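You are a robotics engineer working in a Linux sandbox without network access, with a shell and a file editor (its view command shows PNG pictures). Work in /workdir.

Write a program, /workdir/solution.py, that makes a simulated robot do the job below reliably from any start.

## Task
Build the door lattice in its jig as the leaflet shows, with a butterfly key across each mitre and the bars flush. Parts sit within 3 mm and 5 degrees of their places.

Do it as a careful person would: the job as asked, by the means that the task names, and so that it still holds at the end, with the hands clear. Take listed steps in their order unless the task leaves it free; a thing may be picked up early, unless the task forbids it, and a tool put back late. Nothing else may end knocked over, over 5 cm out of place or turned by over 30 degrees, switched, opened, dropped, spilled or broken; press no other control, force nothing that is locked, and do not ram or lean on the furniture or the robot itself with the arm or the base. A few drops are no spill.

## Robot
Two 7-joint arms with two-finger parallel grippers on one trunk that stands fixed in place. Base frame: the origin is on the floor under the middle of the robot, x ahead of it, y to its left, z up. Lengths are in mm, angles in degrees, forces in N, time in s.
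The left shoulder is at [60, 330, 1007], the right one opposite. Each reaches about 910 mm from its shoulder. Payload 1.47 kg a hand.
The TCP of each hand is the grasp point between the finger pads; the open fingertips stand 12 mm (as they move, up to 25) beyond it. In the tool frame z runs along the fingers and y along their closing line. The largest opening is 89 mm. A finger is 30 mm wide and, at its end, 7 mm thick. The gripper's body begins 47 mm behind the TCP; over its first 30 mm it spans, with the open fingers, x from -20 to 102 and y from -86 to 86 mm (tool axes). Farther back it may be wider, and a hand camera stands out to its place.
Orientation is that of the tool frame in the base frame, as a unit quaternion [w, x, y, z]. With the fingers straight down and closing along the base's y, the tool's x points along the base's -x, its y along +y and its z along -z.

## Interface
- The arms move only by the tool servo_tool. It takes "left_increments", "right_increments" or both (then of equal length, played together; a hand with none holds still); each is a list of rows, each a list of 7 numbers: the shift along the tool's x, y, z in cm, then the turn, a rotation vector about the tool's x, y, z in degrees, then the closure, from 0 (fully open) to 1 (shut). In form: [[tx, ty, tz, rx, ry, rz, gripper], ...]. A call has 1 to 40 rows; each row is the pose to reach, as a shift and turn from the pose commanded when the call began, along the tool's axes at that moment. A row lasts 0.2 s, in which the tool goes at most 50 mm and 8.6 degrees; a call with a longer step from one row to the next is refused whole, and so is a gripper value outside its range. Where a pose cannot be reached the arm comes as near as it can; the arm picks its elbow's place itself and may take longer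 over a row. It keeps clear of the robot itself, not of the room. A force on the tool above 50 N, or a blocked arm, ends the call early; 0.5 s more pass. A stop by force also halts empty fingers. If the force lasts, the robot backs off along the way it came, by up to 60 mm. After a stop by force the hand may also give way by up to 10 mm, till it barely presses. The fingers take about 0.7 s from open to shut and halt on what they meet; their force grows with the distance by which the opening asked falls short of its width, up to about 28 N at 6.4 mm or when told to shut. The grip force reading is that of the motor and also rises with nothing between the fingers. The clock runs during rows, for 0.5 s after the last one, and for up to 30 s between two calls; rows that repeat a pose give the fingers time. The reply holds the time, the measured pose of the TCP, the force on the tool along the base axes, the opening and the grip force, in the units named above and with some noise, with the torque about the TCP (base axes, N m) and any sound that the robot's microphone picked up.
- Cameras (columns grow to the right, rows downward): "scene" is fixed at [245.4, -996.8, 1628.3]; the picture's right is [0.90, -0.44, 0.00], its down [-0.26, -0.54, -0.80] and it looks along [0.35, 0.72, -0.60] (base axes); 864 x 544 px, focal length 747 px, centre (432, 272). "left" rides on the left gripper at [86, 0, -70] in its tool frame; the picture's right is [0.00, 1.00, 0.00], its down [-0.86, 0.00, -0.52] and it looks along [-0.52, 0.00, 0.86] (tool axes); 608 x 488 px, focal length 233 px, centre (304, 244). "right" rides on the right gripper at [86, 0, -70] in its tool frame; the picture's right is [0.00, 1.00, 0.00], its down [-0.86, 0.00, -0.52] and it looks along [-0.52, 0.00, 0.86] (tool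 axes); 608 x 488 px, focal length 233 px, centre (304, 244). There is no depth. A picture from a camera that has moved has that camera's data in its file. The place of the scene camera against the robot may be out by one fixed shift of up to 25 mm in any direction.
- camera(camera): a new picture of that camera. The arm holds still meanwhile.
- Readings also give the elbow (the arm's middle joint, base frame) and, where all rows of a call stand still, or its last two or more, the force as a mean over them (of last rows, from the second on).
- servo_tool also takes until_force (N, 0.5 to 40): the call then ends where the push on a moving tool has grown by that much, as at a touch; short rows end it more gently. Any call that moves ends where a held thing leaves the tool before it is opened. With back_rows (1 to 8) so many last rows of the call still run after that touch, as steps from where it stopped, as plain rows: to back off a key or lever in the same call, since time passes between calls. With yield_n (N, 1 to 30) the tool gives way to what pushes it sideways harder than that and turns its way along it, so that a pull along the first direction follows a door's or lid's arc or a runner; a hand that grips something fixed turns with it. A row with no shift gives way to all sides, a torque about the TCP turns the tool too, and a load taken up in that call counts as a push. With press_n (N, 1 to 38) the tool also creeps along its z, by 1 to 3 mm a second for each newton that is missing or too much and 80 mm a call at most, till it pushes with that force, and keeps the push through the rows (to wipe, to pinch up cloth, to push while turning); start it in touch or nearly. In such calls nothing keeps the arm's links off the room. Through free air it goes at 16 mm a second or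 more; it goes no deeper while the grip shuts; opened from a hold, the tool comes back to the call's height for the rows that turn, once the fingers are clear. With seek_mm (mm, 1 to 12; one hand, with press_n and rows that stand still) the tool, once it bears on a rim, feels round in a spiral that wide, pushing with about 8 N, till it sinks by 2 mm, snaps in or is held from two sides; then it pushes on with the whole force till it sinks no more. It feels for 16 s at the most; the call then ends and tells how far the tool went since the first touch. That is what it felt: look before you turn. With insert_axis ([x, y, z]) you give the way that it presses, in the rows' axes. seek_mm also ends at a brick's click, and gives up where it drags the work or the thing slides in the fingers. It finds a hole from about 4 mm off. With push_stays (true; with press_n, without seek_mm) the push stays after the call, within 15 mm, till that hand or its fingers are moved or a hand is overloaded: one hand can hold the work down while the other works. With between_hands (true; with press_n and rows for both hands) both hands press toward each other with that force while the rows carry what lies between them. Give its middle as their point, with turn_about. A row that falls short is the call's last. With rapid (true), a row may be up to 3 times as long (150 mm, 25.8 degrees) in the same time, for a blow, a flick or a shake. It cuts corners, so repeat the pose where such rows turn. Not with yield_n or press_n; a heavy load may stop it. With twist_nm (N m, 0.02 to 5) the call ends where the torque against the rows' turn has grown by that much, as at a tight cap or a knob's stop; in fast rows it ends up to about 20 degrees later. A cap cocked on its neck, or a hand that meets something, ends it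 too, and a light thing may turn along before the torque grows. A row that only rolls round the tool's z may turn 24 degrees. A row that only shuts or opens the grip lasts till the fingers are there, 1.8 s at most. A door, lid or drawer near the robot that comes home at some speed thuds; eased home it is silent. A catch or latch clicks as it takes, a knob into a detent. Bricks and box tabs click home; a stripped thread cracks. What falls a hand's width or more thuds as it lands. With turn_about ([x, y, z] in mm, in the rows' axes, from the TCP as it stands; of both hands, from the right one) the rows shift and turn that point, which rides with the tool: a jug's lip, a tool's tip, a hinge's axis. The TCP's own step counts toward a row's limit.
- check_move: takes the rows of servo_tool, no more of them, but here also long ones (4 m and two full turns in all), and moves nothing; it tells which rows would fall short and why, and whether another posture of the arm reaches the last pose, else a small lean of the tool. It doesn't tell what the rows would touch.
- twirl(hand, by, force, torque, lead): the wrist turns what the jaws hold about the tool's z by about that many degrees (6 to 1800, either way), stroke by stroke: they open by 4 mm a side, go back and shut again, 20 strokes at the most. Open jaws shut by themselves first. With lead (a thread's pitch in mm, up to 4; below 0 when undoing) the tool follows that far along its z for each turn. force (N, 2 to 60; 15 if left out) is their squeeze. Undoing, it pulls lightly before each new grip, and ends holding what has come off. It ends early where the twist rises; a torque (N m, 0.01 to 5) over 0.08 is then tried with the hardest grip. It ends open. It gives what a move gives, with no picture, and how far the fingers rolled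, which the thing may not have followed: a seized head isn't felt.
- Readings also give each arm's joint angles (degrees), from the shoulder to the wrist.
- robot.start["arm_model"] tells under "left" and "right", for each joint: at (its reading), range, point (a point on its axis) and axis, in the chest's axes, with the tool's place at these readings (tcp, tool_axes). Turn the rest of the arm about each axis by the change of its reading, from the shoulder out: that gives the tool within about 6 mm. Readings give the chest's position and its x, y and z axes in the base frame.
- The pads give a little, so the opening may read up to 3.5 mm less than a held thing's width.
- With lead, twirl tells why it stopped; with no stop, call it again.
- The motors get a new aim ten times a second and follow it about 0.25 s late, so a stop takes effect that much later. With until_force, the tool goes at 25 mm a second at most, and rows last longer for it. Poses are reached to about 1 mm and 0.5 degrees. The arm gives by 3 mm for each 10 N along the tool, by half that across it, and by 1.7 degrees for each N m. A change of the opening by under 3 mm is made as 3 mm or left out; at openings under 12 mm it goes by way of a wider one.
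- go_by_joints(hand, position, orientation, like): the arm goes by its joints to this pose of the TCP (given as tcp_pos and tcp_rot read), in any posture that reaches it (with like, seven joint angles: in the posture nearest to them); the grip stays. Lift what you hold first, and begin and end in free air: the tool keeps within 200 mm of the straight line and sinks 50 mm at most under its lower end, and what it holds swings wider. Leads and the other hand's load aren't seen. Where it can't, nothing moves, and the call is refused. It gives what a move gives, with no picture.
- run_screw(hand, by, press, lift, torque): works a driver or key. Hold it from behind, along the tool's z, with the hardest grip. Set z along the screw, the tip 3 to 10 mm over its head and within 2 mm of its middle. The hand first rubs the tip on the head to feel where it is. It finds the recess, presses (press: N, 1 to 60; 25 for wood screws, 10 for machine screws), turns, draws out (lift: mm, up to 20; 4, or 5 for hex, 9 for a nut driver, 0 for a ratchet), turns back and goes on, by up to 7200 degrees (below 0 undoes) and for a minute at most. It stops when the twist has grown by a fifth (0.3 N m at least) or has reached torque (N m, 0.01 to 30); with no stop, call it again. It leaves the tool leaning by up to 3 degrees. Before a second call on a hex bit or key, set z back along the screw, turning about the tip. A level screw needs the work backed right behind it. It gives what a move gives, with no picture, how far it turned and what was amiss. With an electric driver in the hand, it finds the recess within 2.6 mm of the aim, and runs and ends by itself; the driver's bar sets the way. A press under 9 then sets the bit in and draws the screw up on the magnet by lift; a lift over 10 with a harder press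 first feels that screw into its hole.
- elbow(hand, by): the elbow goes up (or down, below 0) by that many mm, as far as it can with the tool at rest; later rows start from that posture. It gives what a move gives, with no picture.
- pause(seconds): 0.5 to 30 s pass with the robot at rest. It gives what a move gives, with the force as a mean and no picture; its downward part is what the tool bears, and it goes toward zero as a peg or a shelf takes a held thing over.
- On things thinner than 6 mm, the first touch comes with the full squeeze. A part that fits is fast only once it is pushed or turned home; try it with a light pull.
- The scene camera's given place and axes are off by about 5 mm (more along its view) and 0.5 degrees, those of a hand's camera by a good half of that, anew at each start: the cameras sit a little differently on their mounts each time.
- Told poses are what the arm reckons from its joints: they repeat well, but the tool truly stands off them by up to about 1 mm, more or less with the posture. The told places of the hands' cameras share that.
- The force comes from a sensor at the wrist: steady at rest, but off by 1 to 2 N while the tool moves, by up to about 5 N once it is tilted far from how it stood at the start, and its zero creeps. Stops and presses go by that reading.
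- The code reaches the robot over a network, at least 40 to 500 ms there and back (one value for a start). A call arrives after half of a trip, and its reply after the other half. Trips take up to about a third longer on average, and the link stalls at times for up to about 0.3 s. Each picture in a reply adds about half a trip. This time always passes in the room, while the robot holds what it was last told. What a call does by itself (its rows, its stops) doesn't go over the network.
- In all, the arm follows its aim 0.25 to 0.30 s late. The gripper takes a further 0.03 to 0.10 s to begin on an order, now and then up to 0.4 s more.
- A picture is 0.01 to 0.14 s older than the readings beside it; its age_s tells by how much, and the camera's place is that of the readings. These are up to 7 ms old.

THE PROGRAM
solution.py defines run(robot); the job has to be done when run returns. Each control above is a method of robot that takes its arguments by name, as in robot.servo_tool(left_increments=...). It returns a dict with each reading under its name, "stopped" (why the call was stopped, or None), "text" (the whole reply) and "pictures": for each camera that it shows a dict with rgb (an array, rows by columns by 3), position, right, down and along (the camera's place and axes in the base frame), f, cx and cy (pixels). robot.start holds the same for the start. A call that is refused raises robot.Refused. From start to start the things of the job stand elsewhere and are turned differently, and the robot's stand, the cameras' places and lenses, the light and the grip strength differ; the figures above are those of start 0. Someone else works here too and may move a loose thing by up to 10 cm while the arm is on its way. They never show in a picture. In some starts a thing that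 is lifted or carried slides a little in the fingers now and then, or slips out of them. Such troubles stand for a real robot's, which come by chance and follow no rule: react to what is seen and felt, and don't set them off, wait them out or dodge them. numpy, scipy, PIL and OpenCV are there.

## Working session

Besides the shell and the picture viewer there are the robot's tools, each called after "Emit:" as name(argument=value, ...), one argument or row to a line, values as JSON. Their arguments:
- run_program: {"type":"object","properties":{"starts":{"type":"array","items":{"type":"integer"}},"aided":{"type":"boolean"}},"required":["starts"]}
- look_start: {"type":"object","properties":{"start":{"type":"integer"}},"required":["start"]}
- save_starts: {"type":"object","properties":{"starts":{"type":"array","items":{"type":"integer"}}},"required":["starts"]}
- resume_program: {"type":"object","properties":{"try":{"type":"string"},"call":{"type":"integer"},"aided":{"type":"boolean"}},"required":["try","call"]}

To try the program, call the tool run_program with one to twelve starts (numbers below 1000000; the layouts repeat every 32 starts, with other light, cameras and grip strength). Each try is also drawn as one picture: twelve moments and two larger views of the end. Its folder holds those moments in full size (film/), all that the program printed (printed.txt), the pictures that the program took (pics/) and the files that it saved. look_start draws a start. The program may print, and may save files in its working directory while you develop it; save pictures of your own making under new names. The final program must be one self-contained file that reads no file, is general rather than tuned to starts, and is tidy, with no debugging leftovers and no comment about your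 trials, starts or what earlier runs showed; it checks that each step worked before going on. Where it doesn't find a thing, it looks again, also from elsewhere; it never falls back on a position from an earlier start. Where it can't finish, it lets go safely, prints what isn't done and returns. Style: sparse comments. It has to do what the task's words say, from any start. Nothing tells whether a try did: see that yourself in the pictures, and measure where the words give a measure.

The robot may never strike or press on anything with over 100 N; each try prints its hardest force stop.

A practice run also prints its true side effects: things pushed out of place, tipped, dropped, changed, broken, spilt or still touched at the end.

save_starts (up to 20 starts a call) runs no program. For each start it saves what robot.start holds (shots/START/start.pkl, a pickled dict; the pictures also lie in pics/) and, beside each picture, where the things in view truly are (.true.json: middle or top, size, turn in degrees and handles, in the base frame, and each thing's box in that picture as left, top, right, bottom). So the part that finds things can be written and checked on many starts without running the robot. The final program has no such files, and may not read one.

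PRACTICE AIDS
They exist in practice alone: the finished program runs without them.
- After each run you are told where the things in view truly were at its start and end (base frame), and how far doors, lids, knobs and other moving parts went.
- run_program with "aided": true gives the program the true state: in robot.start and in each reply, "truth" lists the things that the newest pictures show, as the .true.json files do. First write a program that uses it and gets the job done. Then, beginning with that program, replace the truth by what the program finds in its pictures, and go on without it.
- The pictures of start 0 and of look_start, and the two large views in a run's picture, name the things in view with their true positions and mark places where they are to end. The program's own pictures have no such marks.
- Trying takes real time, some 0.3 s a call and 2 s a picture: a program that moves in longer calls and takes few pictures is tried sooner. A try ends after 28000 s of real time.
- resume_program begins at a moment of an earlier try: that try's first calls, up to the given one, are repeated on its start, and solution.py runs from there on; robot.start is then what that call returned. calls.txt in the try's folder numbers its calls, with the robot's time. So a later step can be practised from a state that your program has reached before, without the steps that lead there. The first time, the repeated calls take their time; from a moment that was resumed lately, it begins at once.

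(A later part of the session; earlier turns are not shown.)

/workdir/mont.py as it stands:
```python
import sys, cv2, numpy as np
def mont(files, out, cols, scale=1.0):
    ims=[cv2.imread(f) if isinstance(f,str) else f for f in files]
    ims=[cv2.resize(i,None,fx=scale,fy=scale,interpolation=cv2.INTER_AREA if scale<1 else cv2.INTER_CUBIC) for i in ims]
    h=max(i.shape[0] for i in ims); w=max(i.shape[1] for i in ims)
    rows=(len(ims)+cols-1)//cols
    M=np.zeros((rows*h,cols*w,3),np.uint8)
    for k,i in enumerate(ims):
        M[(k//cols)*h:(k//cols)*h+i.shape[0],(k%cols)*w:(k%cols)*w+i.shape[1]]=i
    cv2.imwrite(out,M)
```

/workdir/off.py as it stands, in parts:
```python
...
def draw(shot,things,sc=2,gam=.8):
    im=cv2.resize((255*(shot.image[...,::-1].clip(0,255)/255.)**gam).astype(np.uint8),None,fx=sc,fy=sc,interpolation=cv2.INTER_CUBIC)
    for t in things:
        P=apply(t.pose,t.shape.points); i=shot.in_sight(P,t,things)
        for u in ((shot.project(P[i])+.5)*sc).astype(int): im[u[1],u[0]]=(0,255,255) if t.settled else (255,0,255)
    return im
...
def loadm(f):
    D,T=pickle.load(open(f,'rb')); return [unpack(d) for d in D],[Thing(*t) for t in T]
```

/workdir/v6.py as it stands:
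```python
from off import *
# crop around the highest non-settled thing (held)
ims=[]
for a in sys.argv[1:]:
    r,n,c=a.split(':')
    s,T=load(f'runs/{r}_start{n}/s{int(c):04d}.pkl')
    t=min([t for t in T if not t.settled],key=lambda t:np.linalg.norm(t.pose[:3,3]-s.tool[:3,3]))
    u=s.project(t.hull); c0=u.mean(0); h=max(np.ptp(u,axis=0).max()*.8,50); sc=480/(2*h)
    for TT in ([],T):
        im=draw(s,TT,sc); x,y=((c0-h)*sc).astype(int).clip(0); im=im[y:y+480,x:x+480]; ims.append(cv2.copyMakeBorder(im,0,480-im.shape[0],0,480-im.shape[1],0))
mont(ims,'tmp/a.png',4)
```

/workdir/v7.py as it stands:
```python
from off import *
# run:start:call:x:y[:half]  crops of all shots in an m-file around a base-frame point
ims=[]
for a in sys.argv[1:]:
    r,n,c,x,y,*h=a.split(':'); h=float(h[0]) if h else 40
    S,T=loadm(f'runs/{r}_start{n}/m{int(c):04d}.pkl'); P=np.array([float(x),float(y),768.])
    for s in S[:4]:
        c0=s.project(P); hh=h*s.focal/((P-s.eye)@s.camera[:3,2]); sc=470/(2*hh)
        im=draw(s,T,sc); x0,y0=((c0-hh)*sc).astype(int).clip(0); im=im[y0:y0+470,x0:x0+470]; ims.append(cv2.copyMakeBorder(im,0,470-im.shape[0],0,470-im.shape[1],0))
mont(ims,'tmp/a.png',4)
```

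```bash
cd /workdir && lg(){ awk -v a=$2 -v b=$3 '$1+0>=a && $1+0<=b' runs/$1/log.txt | cut -c1-190; echo; }; lg 022_start4 232 375; lg 022_start8 229 330;  lg 022_start8 355 412
```

```text
232 measured 1.0
232 OFFSETS 0.83 0.44 [ 0.5   0.29  0.32  0.14  0.42 -0.7 ]
232 ##### near left key
232 == key left (array([ 0. , -7. ,  9.5]), 90, 40, 27.7, array([0., 0., 0.])) 40.7 4.9 [ 587.68 -296.06  738.4     0.     -0.   -126.51] [ 611.42  138.39  760.39   -0.     -0.   -134.96]
241 seen 1.0 [-0.1   0.06  0.    0.    0.    0.13] drift [ 0.53 -0.83 -0.15] 64.8
243 seen 1.0 [ 0.06  0.1   0.01  0.    0.   -0.02] drift [ 0.76 -0.61  0.01] 40.8
247 held 0.82 slip [ 0.26  0.16 -0.    0.   -0.    0.08] drift [ 0.44 -0.72  0.01] w 28.1 [0.82 0.81]
247   WIDE 1.0 [-0.03 -0.23 -6.22  0.   -0.    0.2 ]
253 held 1.0 slip [-1.25 -2.28 -0.01  0.    0.   -0.19] drift [-0.65 -0.35 -0.61] w 28.1 [0.35 1.  ]
255 held 1.0 slip [-0.1  -0.11 -0.    0.    0.   -0.07] drift [-0.66  0.02 -0.53] w 28.1 [1. 1.]
257    caught -1.63 [0.12 0.22] [0.7 0.  2.1]
257   insert -1.63 [-0.32 -0.09 -1.63 -0.03  0.09  0.03] [0.7 0.  2.1]
258   open 28.1 32.1 [-0.3  0.5 -0.1]
262 measured 0.3
262 TROUBLE the key isn't where it was put
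279 inspect [612.42 134.17 753.39]
279 gone key [ 612.01  134.24  759.82   -0.23    0.01 -130.94] [0.61 0.29 0.5 ]
279 anyhow key 0.59 [391.26 -12.73 782.05 -37.56  89.2   30.24] [0.59 0.58 0.56 0.55 0.53 0.5 ]
311 tour
311 anyhow key 0.69 [483.43 342.07 771.12   2.31 100.28  10.16] [0.69 0.64 0.58 0.57 0.55 0.55]
311 == key right (array([-14.5,   0. ,   9.5]), 0, 20, 15.6, array([0., 0., 0.])) 28.6 5.6 [ 532.32 -340.45  738.4     0.      0.    -38.96] [611.42 138.39 760.39   0.     0.    45.04]
315 seen 1.0 [ 0.5  -0.1  -0.   -0.    0.    0.67] drift [-0.4   0.06 -0.56] 64.5
317 seen 1.0 [-0.11  0.   -0.02 -0.   -0.   -0.54] drift [-0.37  0.09 -0.64] 28.4
321 held 1.0 slip [ 0.15 -0.1   0.   -0.   -0.   -0.01] drift [-0.22 -0.09 -0.67] w 15.9 [0.95 1.  ]
324 held 1.0 slip [-0.08 -0.43  0.    0.   -0.    0.04] drift [ 0.56 -1.34 -0.94] w 15.9 [1.   0.67]
326 held 1.0 slip [ 0.02  0.24 -0.    0.   -0.    0.01] drift [-0.   -0.14 -0.1 ] w 15.9 [1. 1.]
328    caught 23.38 [2.32 4.84] [0.1 0.1 1.3]
330    caught 19.68 [0.82 0.54] [ 0.1 -0.1  1.5]
332   insert 19.78 [-1.12  0.52 19.71 -0.11  0.46  0.09] [0.5 0.1 2.3]
334 held 0.59 slip [-1.88 -0.75  0.02  0.   -0.    0.01] drift [ 0.35 -0.4  -0.03] w 15.9 [0.4  0.59]
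334   WIDE 1.0 [-2.28  0.34 -3.01  0.17 -2.58  0.74]
336    caught 16.45 [2.51 0.26] [ 0.4 -0.2  2.8]
338   insert 16.55 [-1.03 -0.54 16.53 -0.22  0.32  0.22] [ 0.5 -0.2  2.3]
340 held 1.0 slip [-0.04  0.01 -0.    0.   -0.   -0.05] drift [ 0.13 -0.17 -0.12] w 15.9 [1. 1.]
342    caught 16.75 [0.58 1.77] [ 0.3 -0.1  2.8]
344   insert 16.35 [-0.72 -1.52 16.31 -0.17  0.44 -0.43] [ 0.9 -0.2  3.1]
346 held 1.0 slip [-0.08 -0.26  0.    0.    0.    0.01] drift [ 0.26 -0.24 -0.15] w 15.9 [1. 1.]
348    caught 16.58 [1.07 0.6 ] [1.  0.3 2.8]
350   insert 16.38 [-0.17 -1.19 16.37  0.01  0.1  -0.14] [ 0.6 -0.3  3. ]
352 held 0.64 slip [-0.21 -0.08  0.   -0.    0.   -0.01] drift [ 0.08 -0.46 -0.17] w 15.9 [0.59 0.64]
352   WIDE 1.0 [-0.85  0.02  1.24 -0.15  3.25 -0.03]
354    caught 17.45 [0.78 1.19] [0.6 0.3 2.6]
356   insert 16.85 [-0.81 -2.89 16.85 -0.58 -0.01 -0.03] [ 1.2 -0.1  2.9]
356 TROUBLE the key didn't go in
360 held 1.0 slip [ 0.98  0.04 -0.    0.   -0.    0.1 ] drift [ 0.24 -0.15 -0.1 ] w 15.9 [1. 1.]
362   open 15.9 20.0 [0.  0.3 0.8]
374 inspect [520.53 -20.68 753.39]
374 anyhow key 1.0 [592.9  124.93 770.69 -43.22 104.81 106.67] [1.   0.97 0.96 0.82 0.7  0.67]
374 TROUBLE no key lies so that it can be taken

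229 measured 0.8
229 OFFSETS 0.53 0.14 [-0.08 -0.45  0.06  0.15 -0.24  0.06]
229 ##### near left key
229 == key left (array([ 0. , -7. ,  9.5]), 90, 20, 27.7, array([0., 0., 0.])) 40.7 3.8 [ 525.68 -129.61  739.81    0.     -0.    -45.45] [ 561.95  137.98  761.81   -0.     -0.   -134.95]
235 seen 1.0 [ 0.16  0.19 -0.   -0.   -0.    0.21] drift [-0.56 -0.31 -0.15] 65.1
237 seen 1.0 [ 0.02 -0.09  0.02 -0.    0.   -0.  ] drift [-0.47 -0.4  -0.1 ] 41.2
241 held 0.44 slip [-0.53  0.29 -0.   -0.    0.    0.79] drift [-0.69 -0.09 -0.1 ] w 27.9 [0.42 0.44]
241   WIDE 1.0 [  0.07  -2.47   0.17 -13.5    0.01   0.49]
245 held 0.6 slip [-0.1  -1.34 -0.   -0.    0.   -0.23] drift [-0.13  0.13 -0.63] w 27.9 [0.27 0.6 ]
245   WIDE 1.0 [-0.04 -3.89 -6.48 -6.13  0.04  0.22]
247 held 0.96 slip [-0.26 -0.12  0.   -0.   -0.   -0.08] drift [-0.33  0.2  -0.2 ] w 27.9 [0.96 0.96]
249    caught 0.79 [0.22 0.56] [-0.1  0.3  0.3]
249   insert 0.79 [-0.45 -0.28  0.78 -0.05 -0.13 -0.04] [-0.1  0.3  0.3]
250   open 27.9 31.9 [0. 0. 0.]
254 measured 0.36
254 TROUBLE the key isn't where it was put
271 inspect [563.38 136.3  754.81]
271 gone key [ 563.65  136.04  758.98    0.47    0.29 -136.38] [0.48 0.31 0.43]
271 anyhow key 0.47 [372.86 -63.13 775.91 107.64 -31.06 -26.96] [0.47 0.37 0.35 0.31 0.29 0.28]
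301 tour
301 gone upper bar [ 705.13 -355.87  744.8     0.      0.      0.04] [0.57 0.67 0.57]
301 found upper bar 1.0 [ 696.47 -355.87  744.79    0.     -0.      0.05]
301 anyhow key 0.72 [827.71 -81.06 764.96  73.4   68.61 -54.73] [0.72 0.7  0.68 0.67 0.67 0.63]
301 == key right (array([ 0. , -7. ,  9.5]), 90, 20, 27.7, array([0., 0., 0.])) 40.7 4.3 [ 526.42 -420.85  739.83    0.     -0.   -101.3 ] [ 561.95  137.98  761.81   -0.     -0.   -134.95]
305 seen 0.97 [ 0.07 -0.06  0.01 -0.   -0.    0.12] drift [-0.56 -0.41 -0.21] 64.8
307 seen 1.0 [-0.85 -0.01  0.01  0.    0.    0.05] drift [-0.23  0.74 -0.4 ] 40.9
311 held 1.0 slip [ 0.21  0.14 -0.    0.   -0.   -0.21] drift [-0.51 -0.39 -0.19] w 27.9 [1. 1.]
315 held 1.0 slip [-0.14 -0.12 -0.    0.    0.   -0.13] drift [ 0.12 -0.05 -0.34] w 27.9 [1. 1.]
317 held 0.95 slip [ 0.39 -0.14  0.    0.    0.   -0.17] drift [ 0.05 -0.08 -0.42] w 27.9 [0.95 0.95]
319    caught 8.79 [ 0.5  -0.57] [ 0.  -0.3  0.5]
321    caught 6.69 [0.1  0.03] [ 0.  -0.5  0.7]
323   insert 6.49 [ 0.2   0.01  6.49 -0.06  0.21 -0.08] [ 1.4 -0.7  1.4]
325 held 0.5 slip [-0.62 -0.8  -0.    0.   -0.    0.03] drift [-0.32 -0.17 -0.81] w 27.9 [0.5 0.4]
327    caught 10.05 [-0.24  1.74] [-0.1 -0.4  0.4]
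329    caught 4.75 [ 0.86 -1.06] [ 2.5 -0.4  1.6]

355   insert 7.82 [-0.27  0.42  7.83  0.06  0.15 -0.08] [ 0.9 -2.   1.6]
355 TROUBLE the key didn't go in
360 held 0.88 slip [ 0.28  0.63 -0.   -0.    0.   -0.23] drift [-0.15  0.21 -0.63] w 27.9 [0.88 0.88]
362   open 27.9 32.5 [ 0.2 -0.2  0.5]
379 inspect [486.1  -21.09 754.81]
379 anyhow key 1.0 [509.46 -44.41 747.77  73.21 -66.57 -67.46] [1.   0.99 0.92 0.87 0.83 0.75]
379 == key left (array([ 0. , -7. ,  9.5]), 90, 20, 27.7, array([0., 0., 0.])) 40.7 3.3 [ 489.46  -23.57  739.81    0.     -0.   -124.6 ] [ 561.95  137.98  761.81   -0.     -0.   -134.95]
388 seen 1.0 [ 0.2   0.19  0.02 -0.    0.    0.91] drift [-0.31  0.26 -0.8 ] 64.5
390 seen 1.0 [ 0.01 -0.2   0.03 -0.    0.    0.21] drift [-0.61  0.49 -0.44] 40.3
394 held 0.95 slip [-0.04 -0.24  0.    0.   -0.   -0.27] drift [-0.36  0.17 -0.75] w 27.9 [0.95 0.95]
396 held 0.95 slip [ 0.28  0.09 -0.    0.    0.    0.3 ] drift [-0.44 -0.33 -0.56] w 27.9 [0.95 0.95]
398 held 0.82 slip [ 0.06  0.12 -0.    0.    0.    0.14] drift [-0.19 -0.24 -0.94] w 27.9 [0.82 0.82]
400    caught 4.83 [-0.07 -0.65] [-0.3 -0.1  0. ]
402    caught -0.87 [0.23 0.25] [-1.7 -0.5  3.8]
402   insert -0.87 [-0.26  0.08 -0.87  0.13 -0.11 -0.25] [-1.7 -0.5  3.8]
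403   open 27.9 31.9 [-0.2 -0.5  0.2]
407 measured 1.0
407 OFFSETS 0.64 0.16 [ 0.29 -0.19 -0.05 -0.12  0.83  0.36]
407 ##### near right key
407 == key left (array([ 0, 20,  2]), 90, -30, 27.7, array([0., 0., 0.])) 40.7 10.7 [509.46 -44.41 747.77  73.21 -66.57 -67.46] [562.15 -80.02 761.81   0.     0.   135.05]
```

```bash
cd /workdir && python v7.py 022:4:262:611:139 022:8:254:562:139 022:22:224:780:189 022:0:300:612:189 2>&1 | tail -1; ls runs/022_start22/m* runs/022_start0/m* runs/022_start4/m* runs/022_start8/m* | tr '\n' ' ' | sed 's#runs/022_##g'
```

```text
FileNotFoundError: [Errno 2] No such file or directory: 'runs/022_start22/m0224.pkl'
start0/m0085.pkl start0/m0111.pkl start0/m0137.pkl start0/m0165.pkl start0/m0187.pkl start0/m0208.pkl start0/m0234.pkl start0/m0266.pkl start0/m0297.pkl start0/m0312.pkl start0/m0322.pkl start0/m0344.pkl start0/m0366.pkl start0/m0392.pkl start0/m0420.pkl start0/m0447.pkl start0/m0480.pkl start0/m0531.pkl start0/m0561.pkl start0/m0590.pkl start0/m0610.pkl start0/m0630.pkl start0/m0641.pkl start22/m0083.pkl start22/m0109.pkl start22/m0129.pkl start22/m0155.pkl start22/m0198.pkl start22/m0220.pkl start22/m0231.pkl start22/m0241.pkl start22/m0265.pkl start22/m0286.pkl start22/m0310.pkl start22/m0337.pkl start22/m0369.pkl start22/m0392.pkl start22/m0413.pkl start22/m0439.pkl start22/m0461.pkl start22/m0481.pkl start22/m0501.pkl start22/m0512.pkl start4/m0088.pkl start4/m0114.pkl start4/m0138.pkl start4/m0160.pkl start4/m0181.pkl start4/m0204.pkl start4/m0232.pkl start4/m0262.pkl start4/m0279.pkl start4/m0311.pkl start4/m0374.pkl start4/m0390.pkl start4/m0405.pkl start4/m0420.pkl start8/m0084.pkl start8/m0110.pkl start8/m0134.pkl start8/m0156.pkl start8/m0176.pkl start8/m0200.pkl start8/m0229.pkl start8/m0254.pkl start8/m0271.pkl start8/m0301.pkl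 start8/m0379.pkl start8/m0407.pkl start8/m0440.pkl start8/m0471.pkl start8/m0494.pkl start8/m0516.pkl start8/m0537.pkl start8/m0559.pkl start8/m0582.pkl start8/m0608.pkl start8/m0636.pkl start8/m0647.pkl 
```

```bash
cd /workdir && python v7.py 022:4:279:605:131:50 022:8:271:562:139:50 022:22:220:780:189 022:22:231:780:189 022:0:312:612:189; cp tmp/a.png tmp/b.png; python v6.py 022:4:247 022:4:253 022:8:241 022:8:245 022:2:196 022:0:280; ls runs/022_start2/s01[89]* runs/022_start2/s02[01]*
```

```text
runs/022_start2/s0185.pkl
runs/022_start2/s0187.pkl
runs/022_start2/s0191.pkl
runs/022_start2/s0194.pkl
runs/022_start2/s0196.pkl
runs/022_start2/s0202.pkl
runs/022_start2/s0210.pkl
```

View /workdir/tmp/b.png

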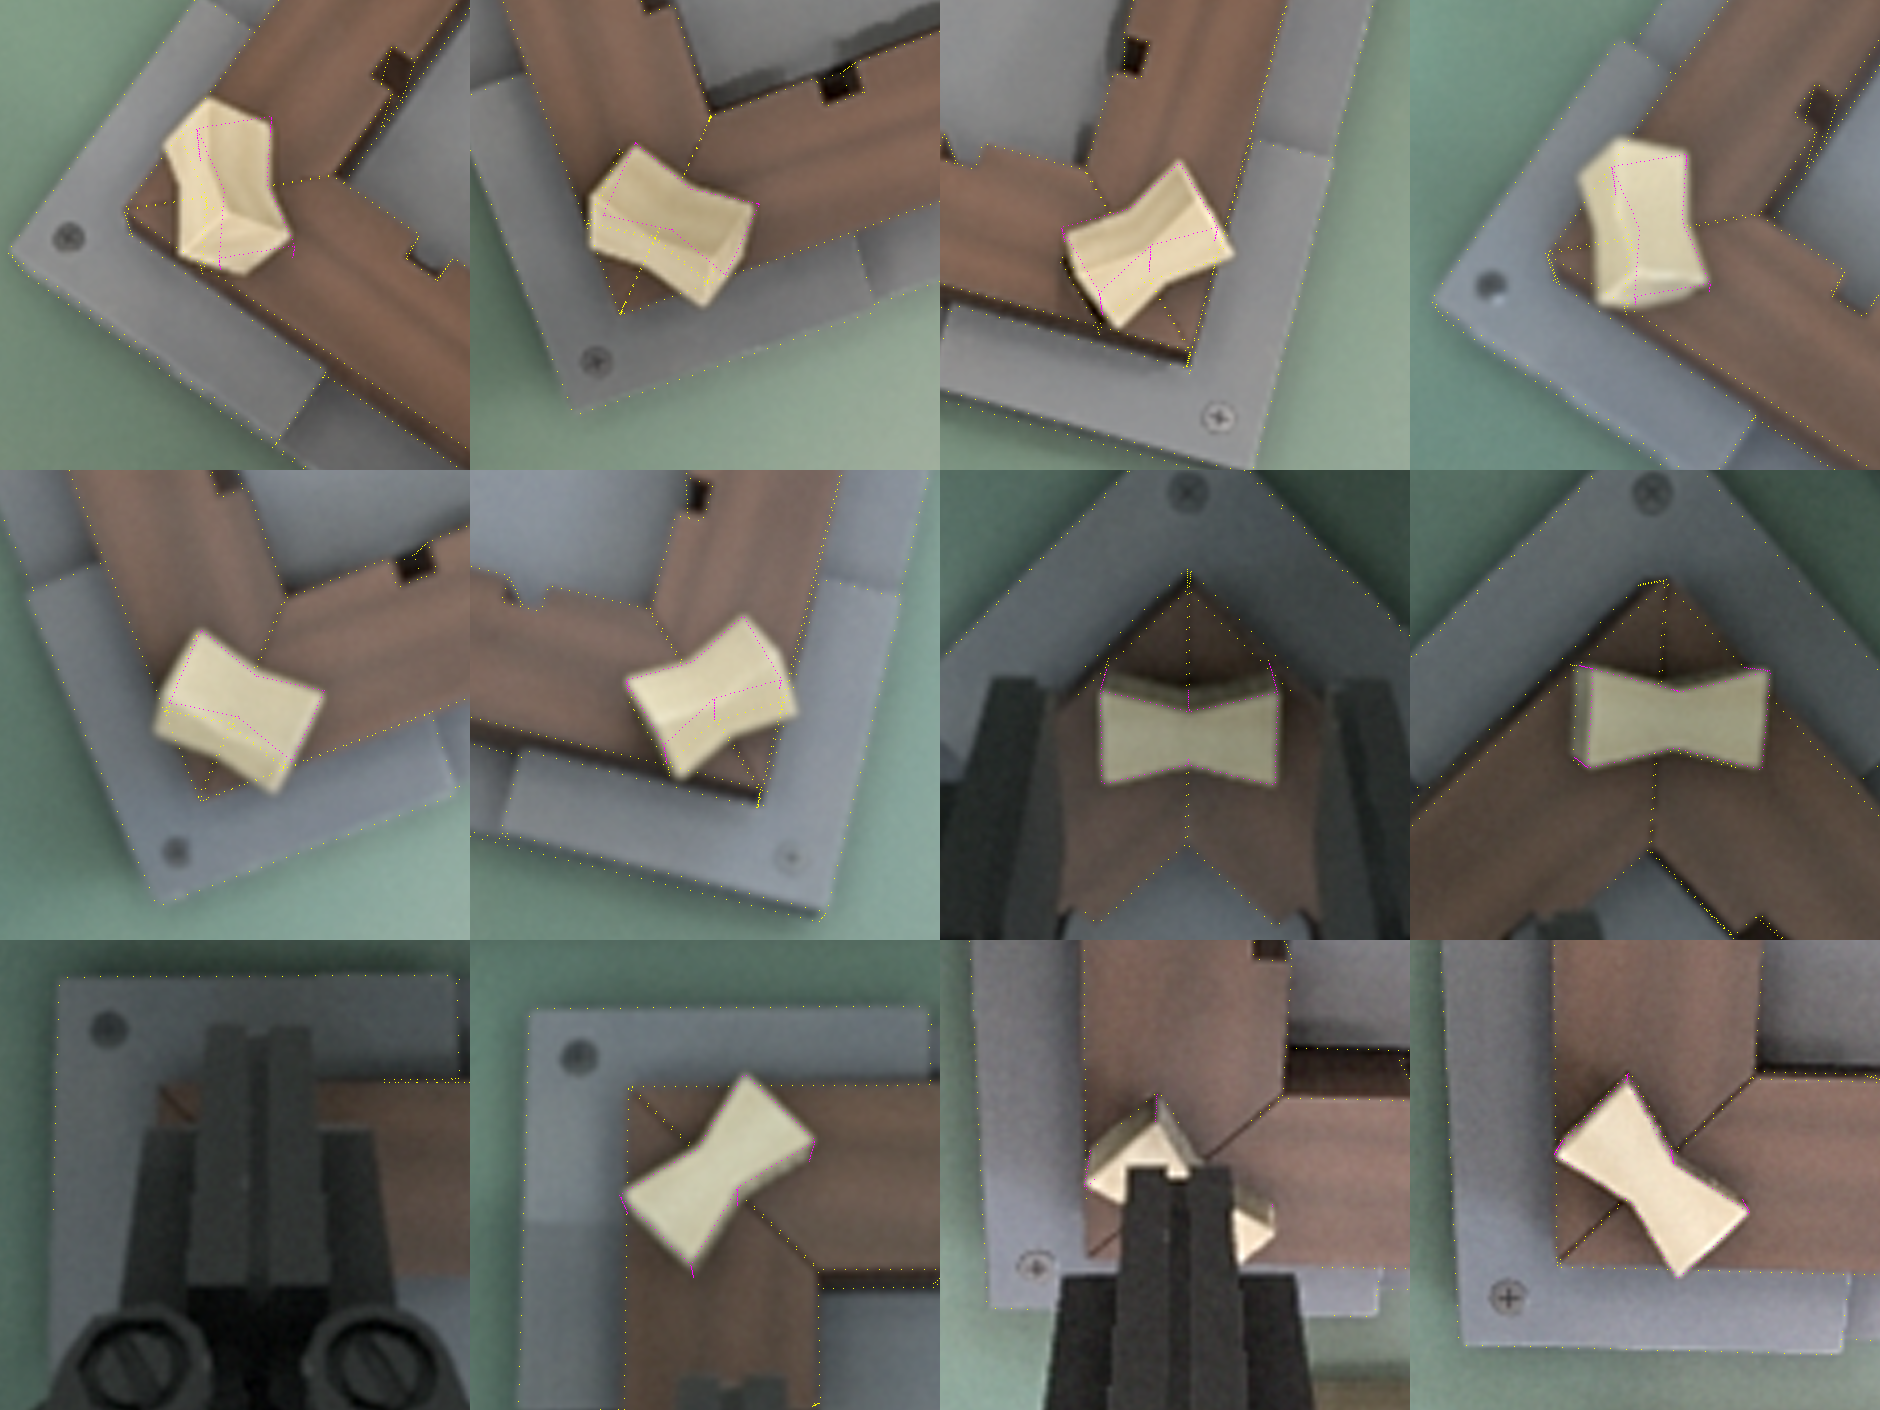

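View /workdir/tmp/a.png

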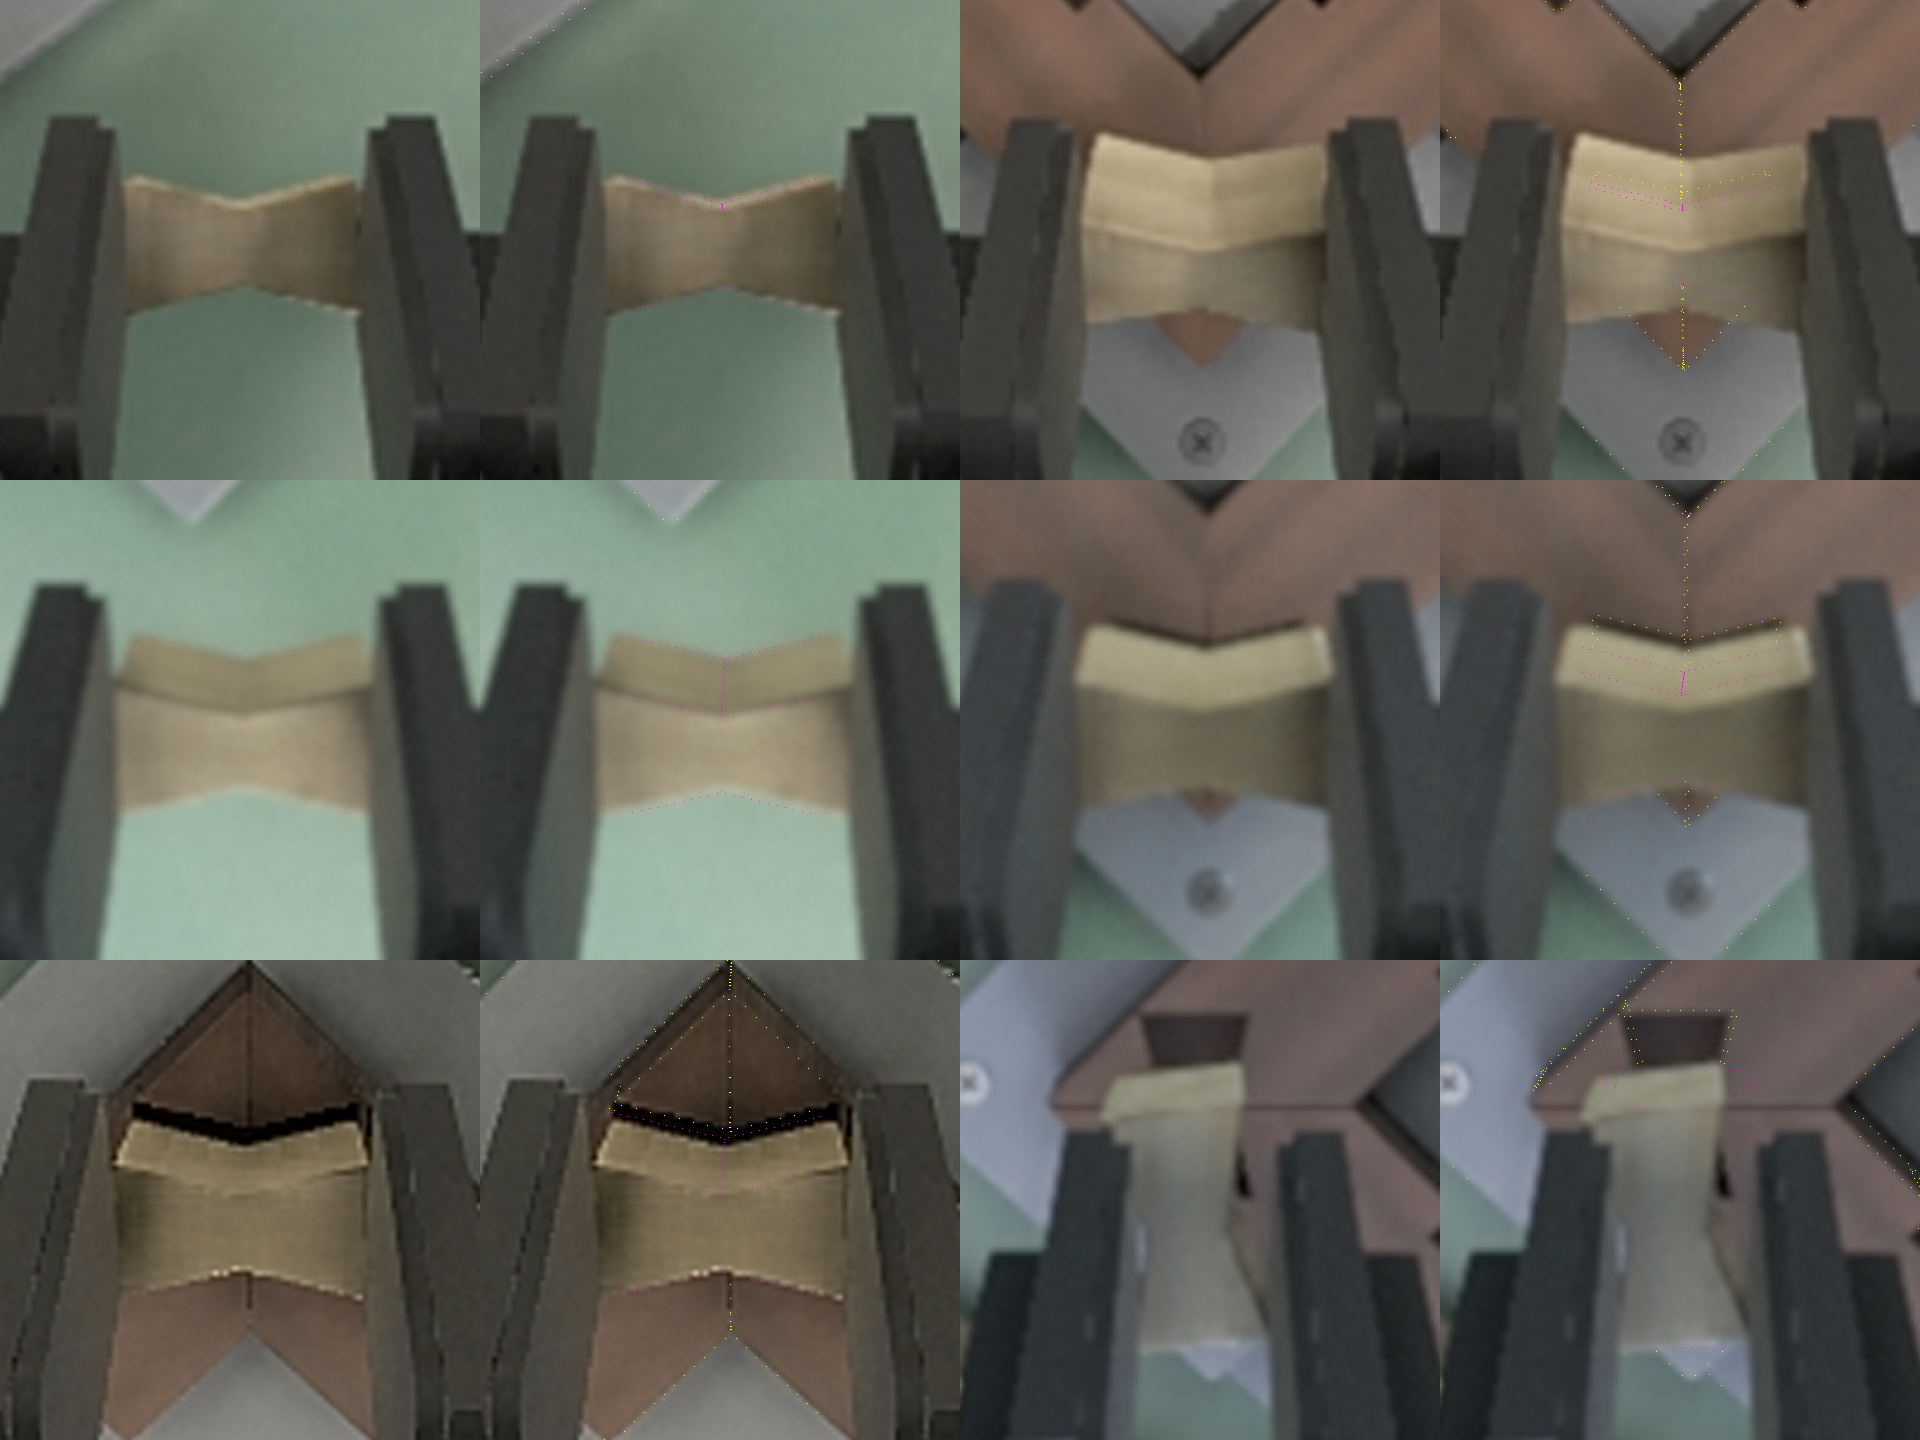

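```bash
cd /workdir && cat > v8.py <<'EOF'
from off import *
ims=[]
for a in sys.argv[1:]:
    r,n,c,*k=a.split(':')
    S,T=loadm(f'runs/{r}_start{n}/m{int(c):04d}.pkl')
    for s in ([S[int(i)] for i in k] or S[:3]): ims.append(draw(s,T,1.05))
mont(ims,'tmp/a.png',3)
EOF
python v8.py 020:10:262:1 020:10:309:1 020:1:262:1 020:1:359:1 020:22:232:1 020:24:164:1 020:24:334:1 020:8:304:1 020:8:341:1
```

```text
(no output)
```

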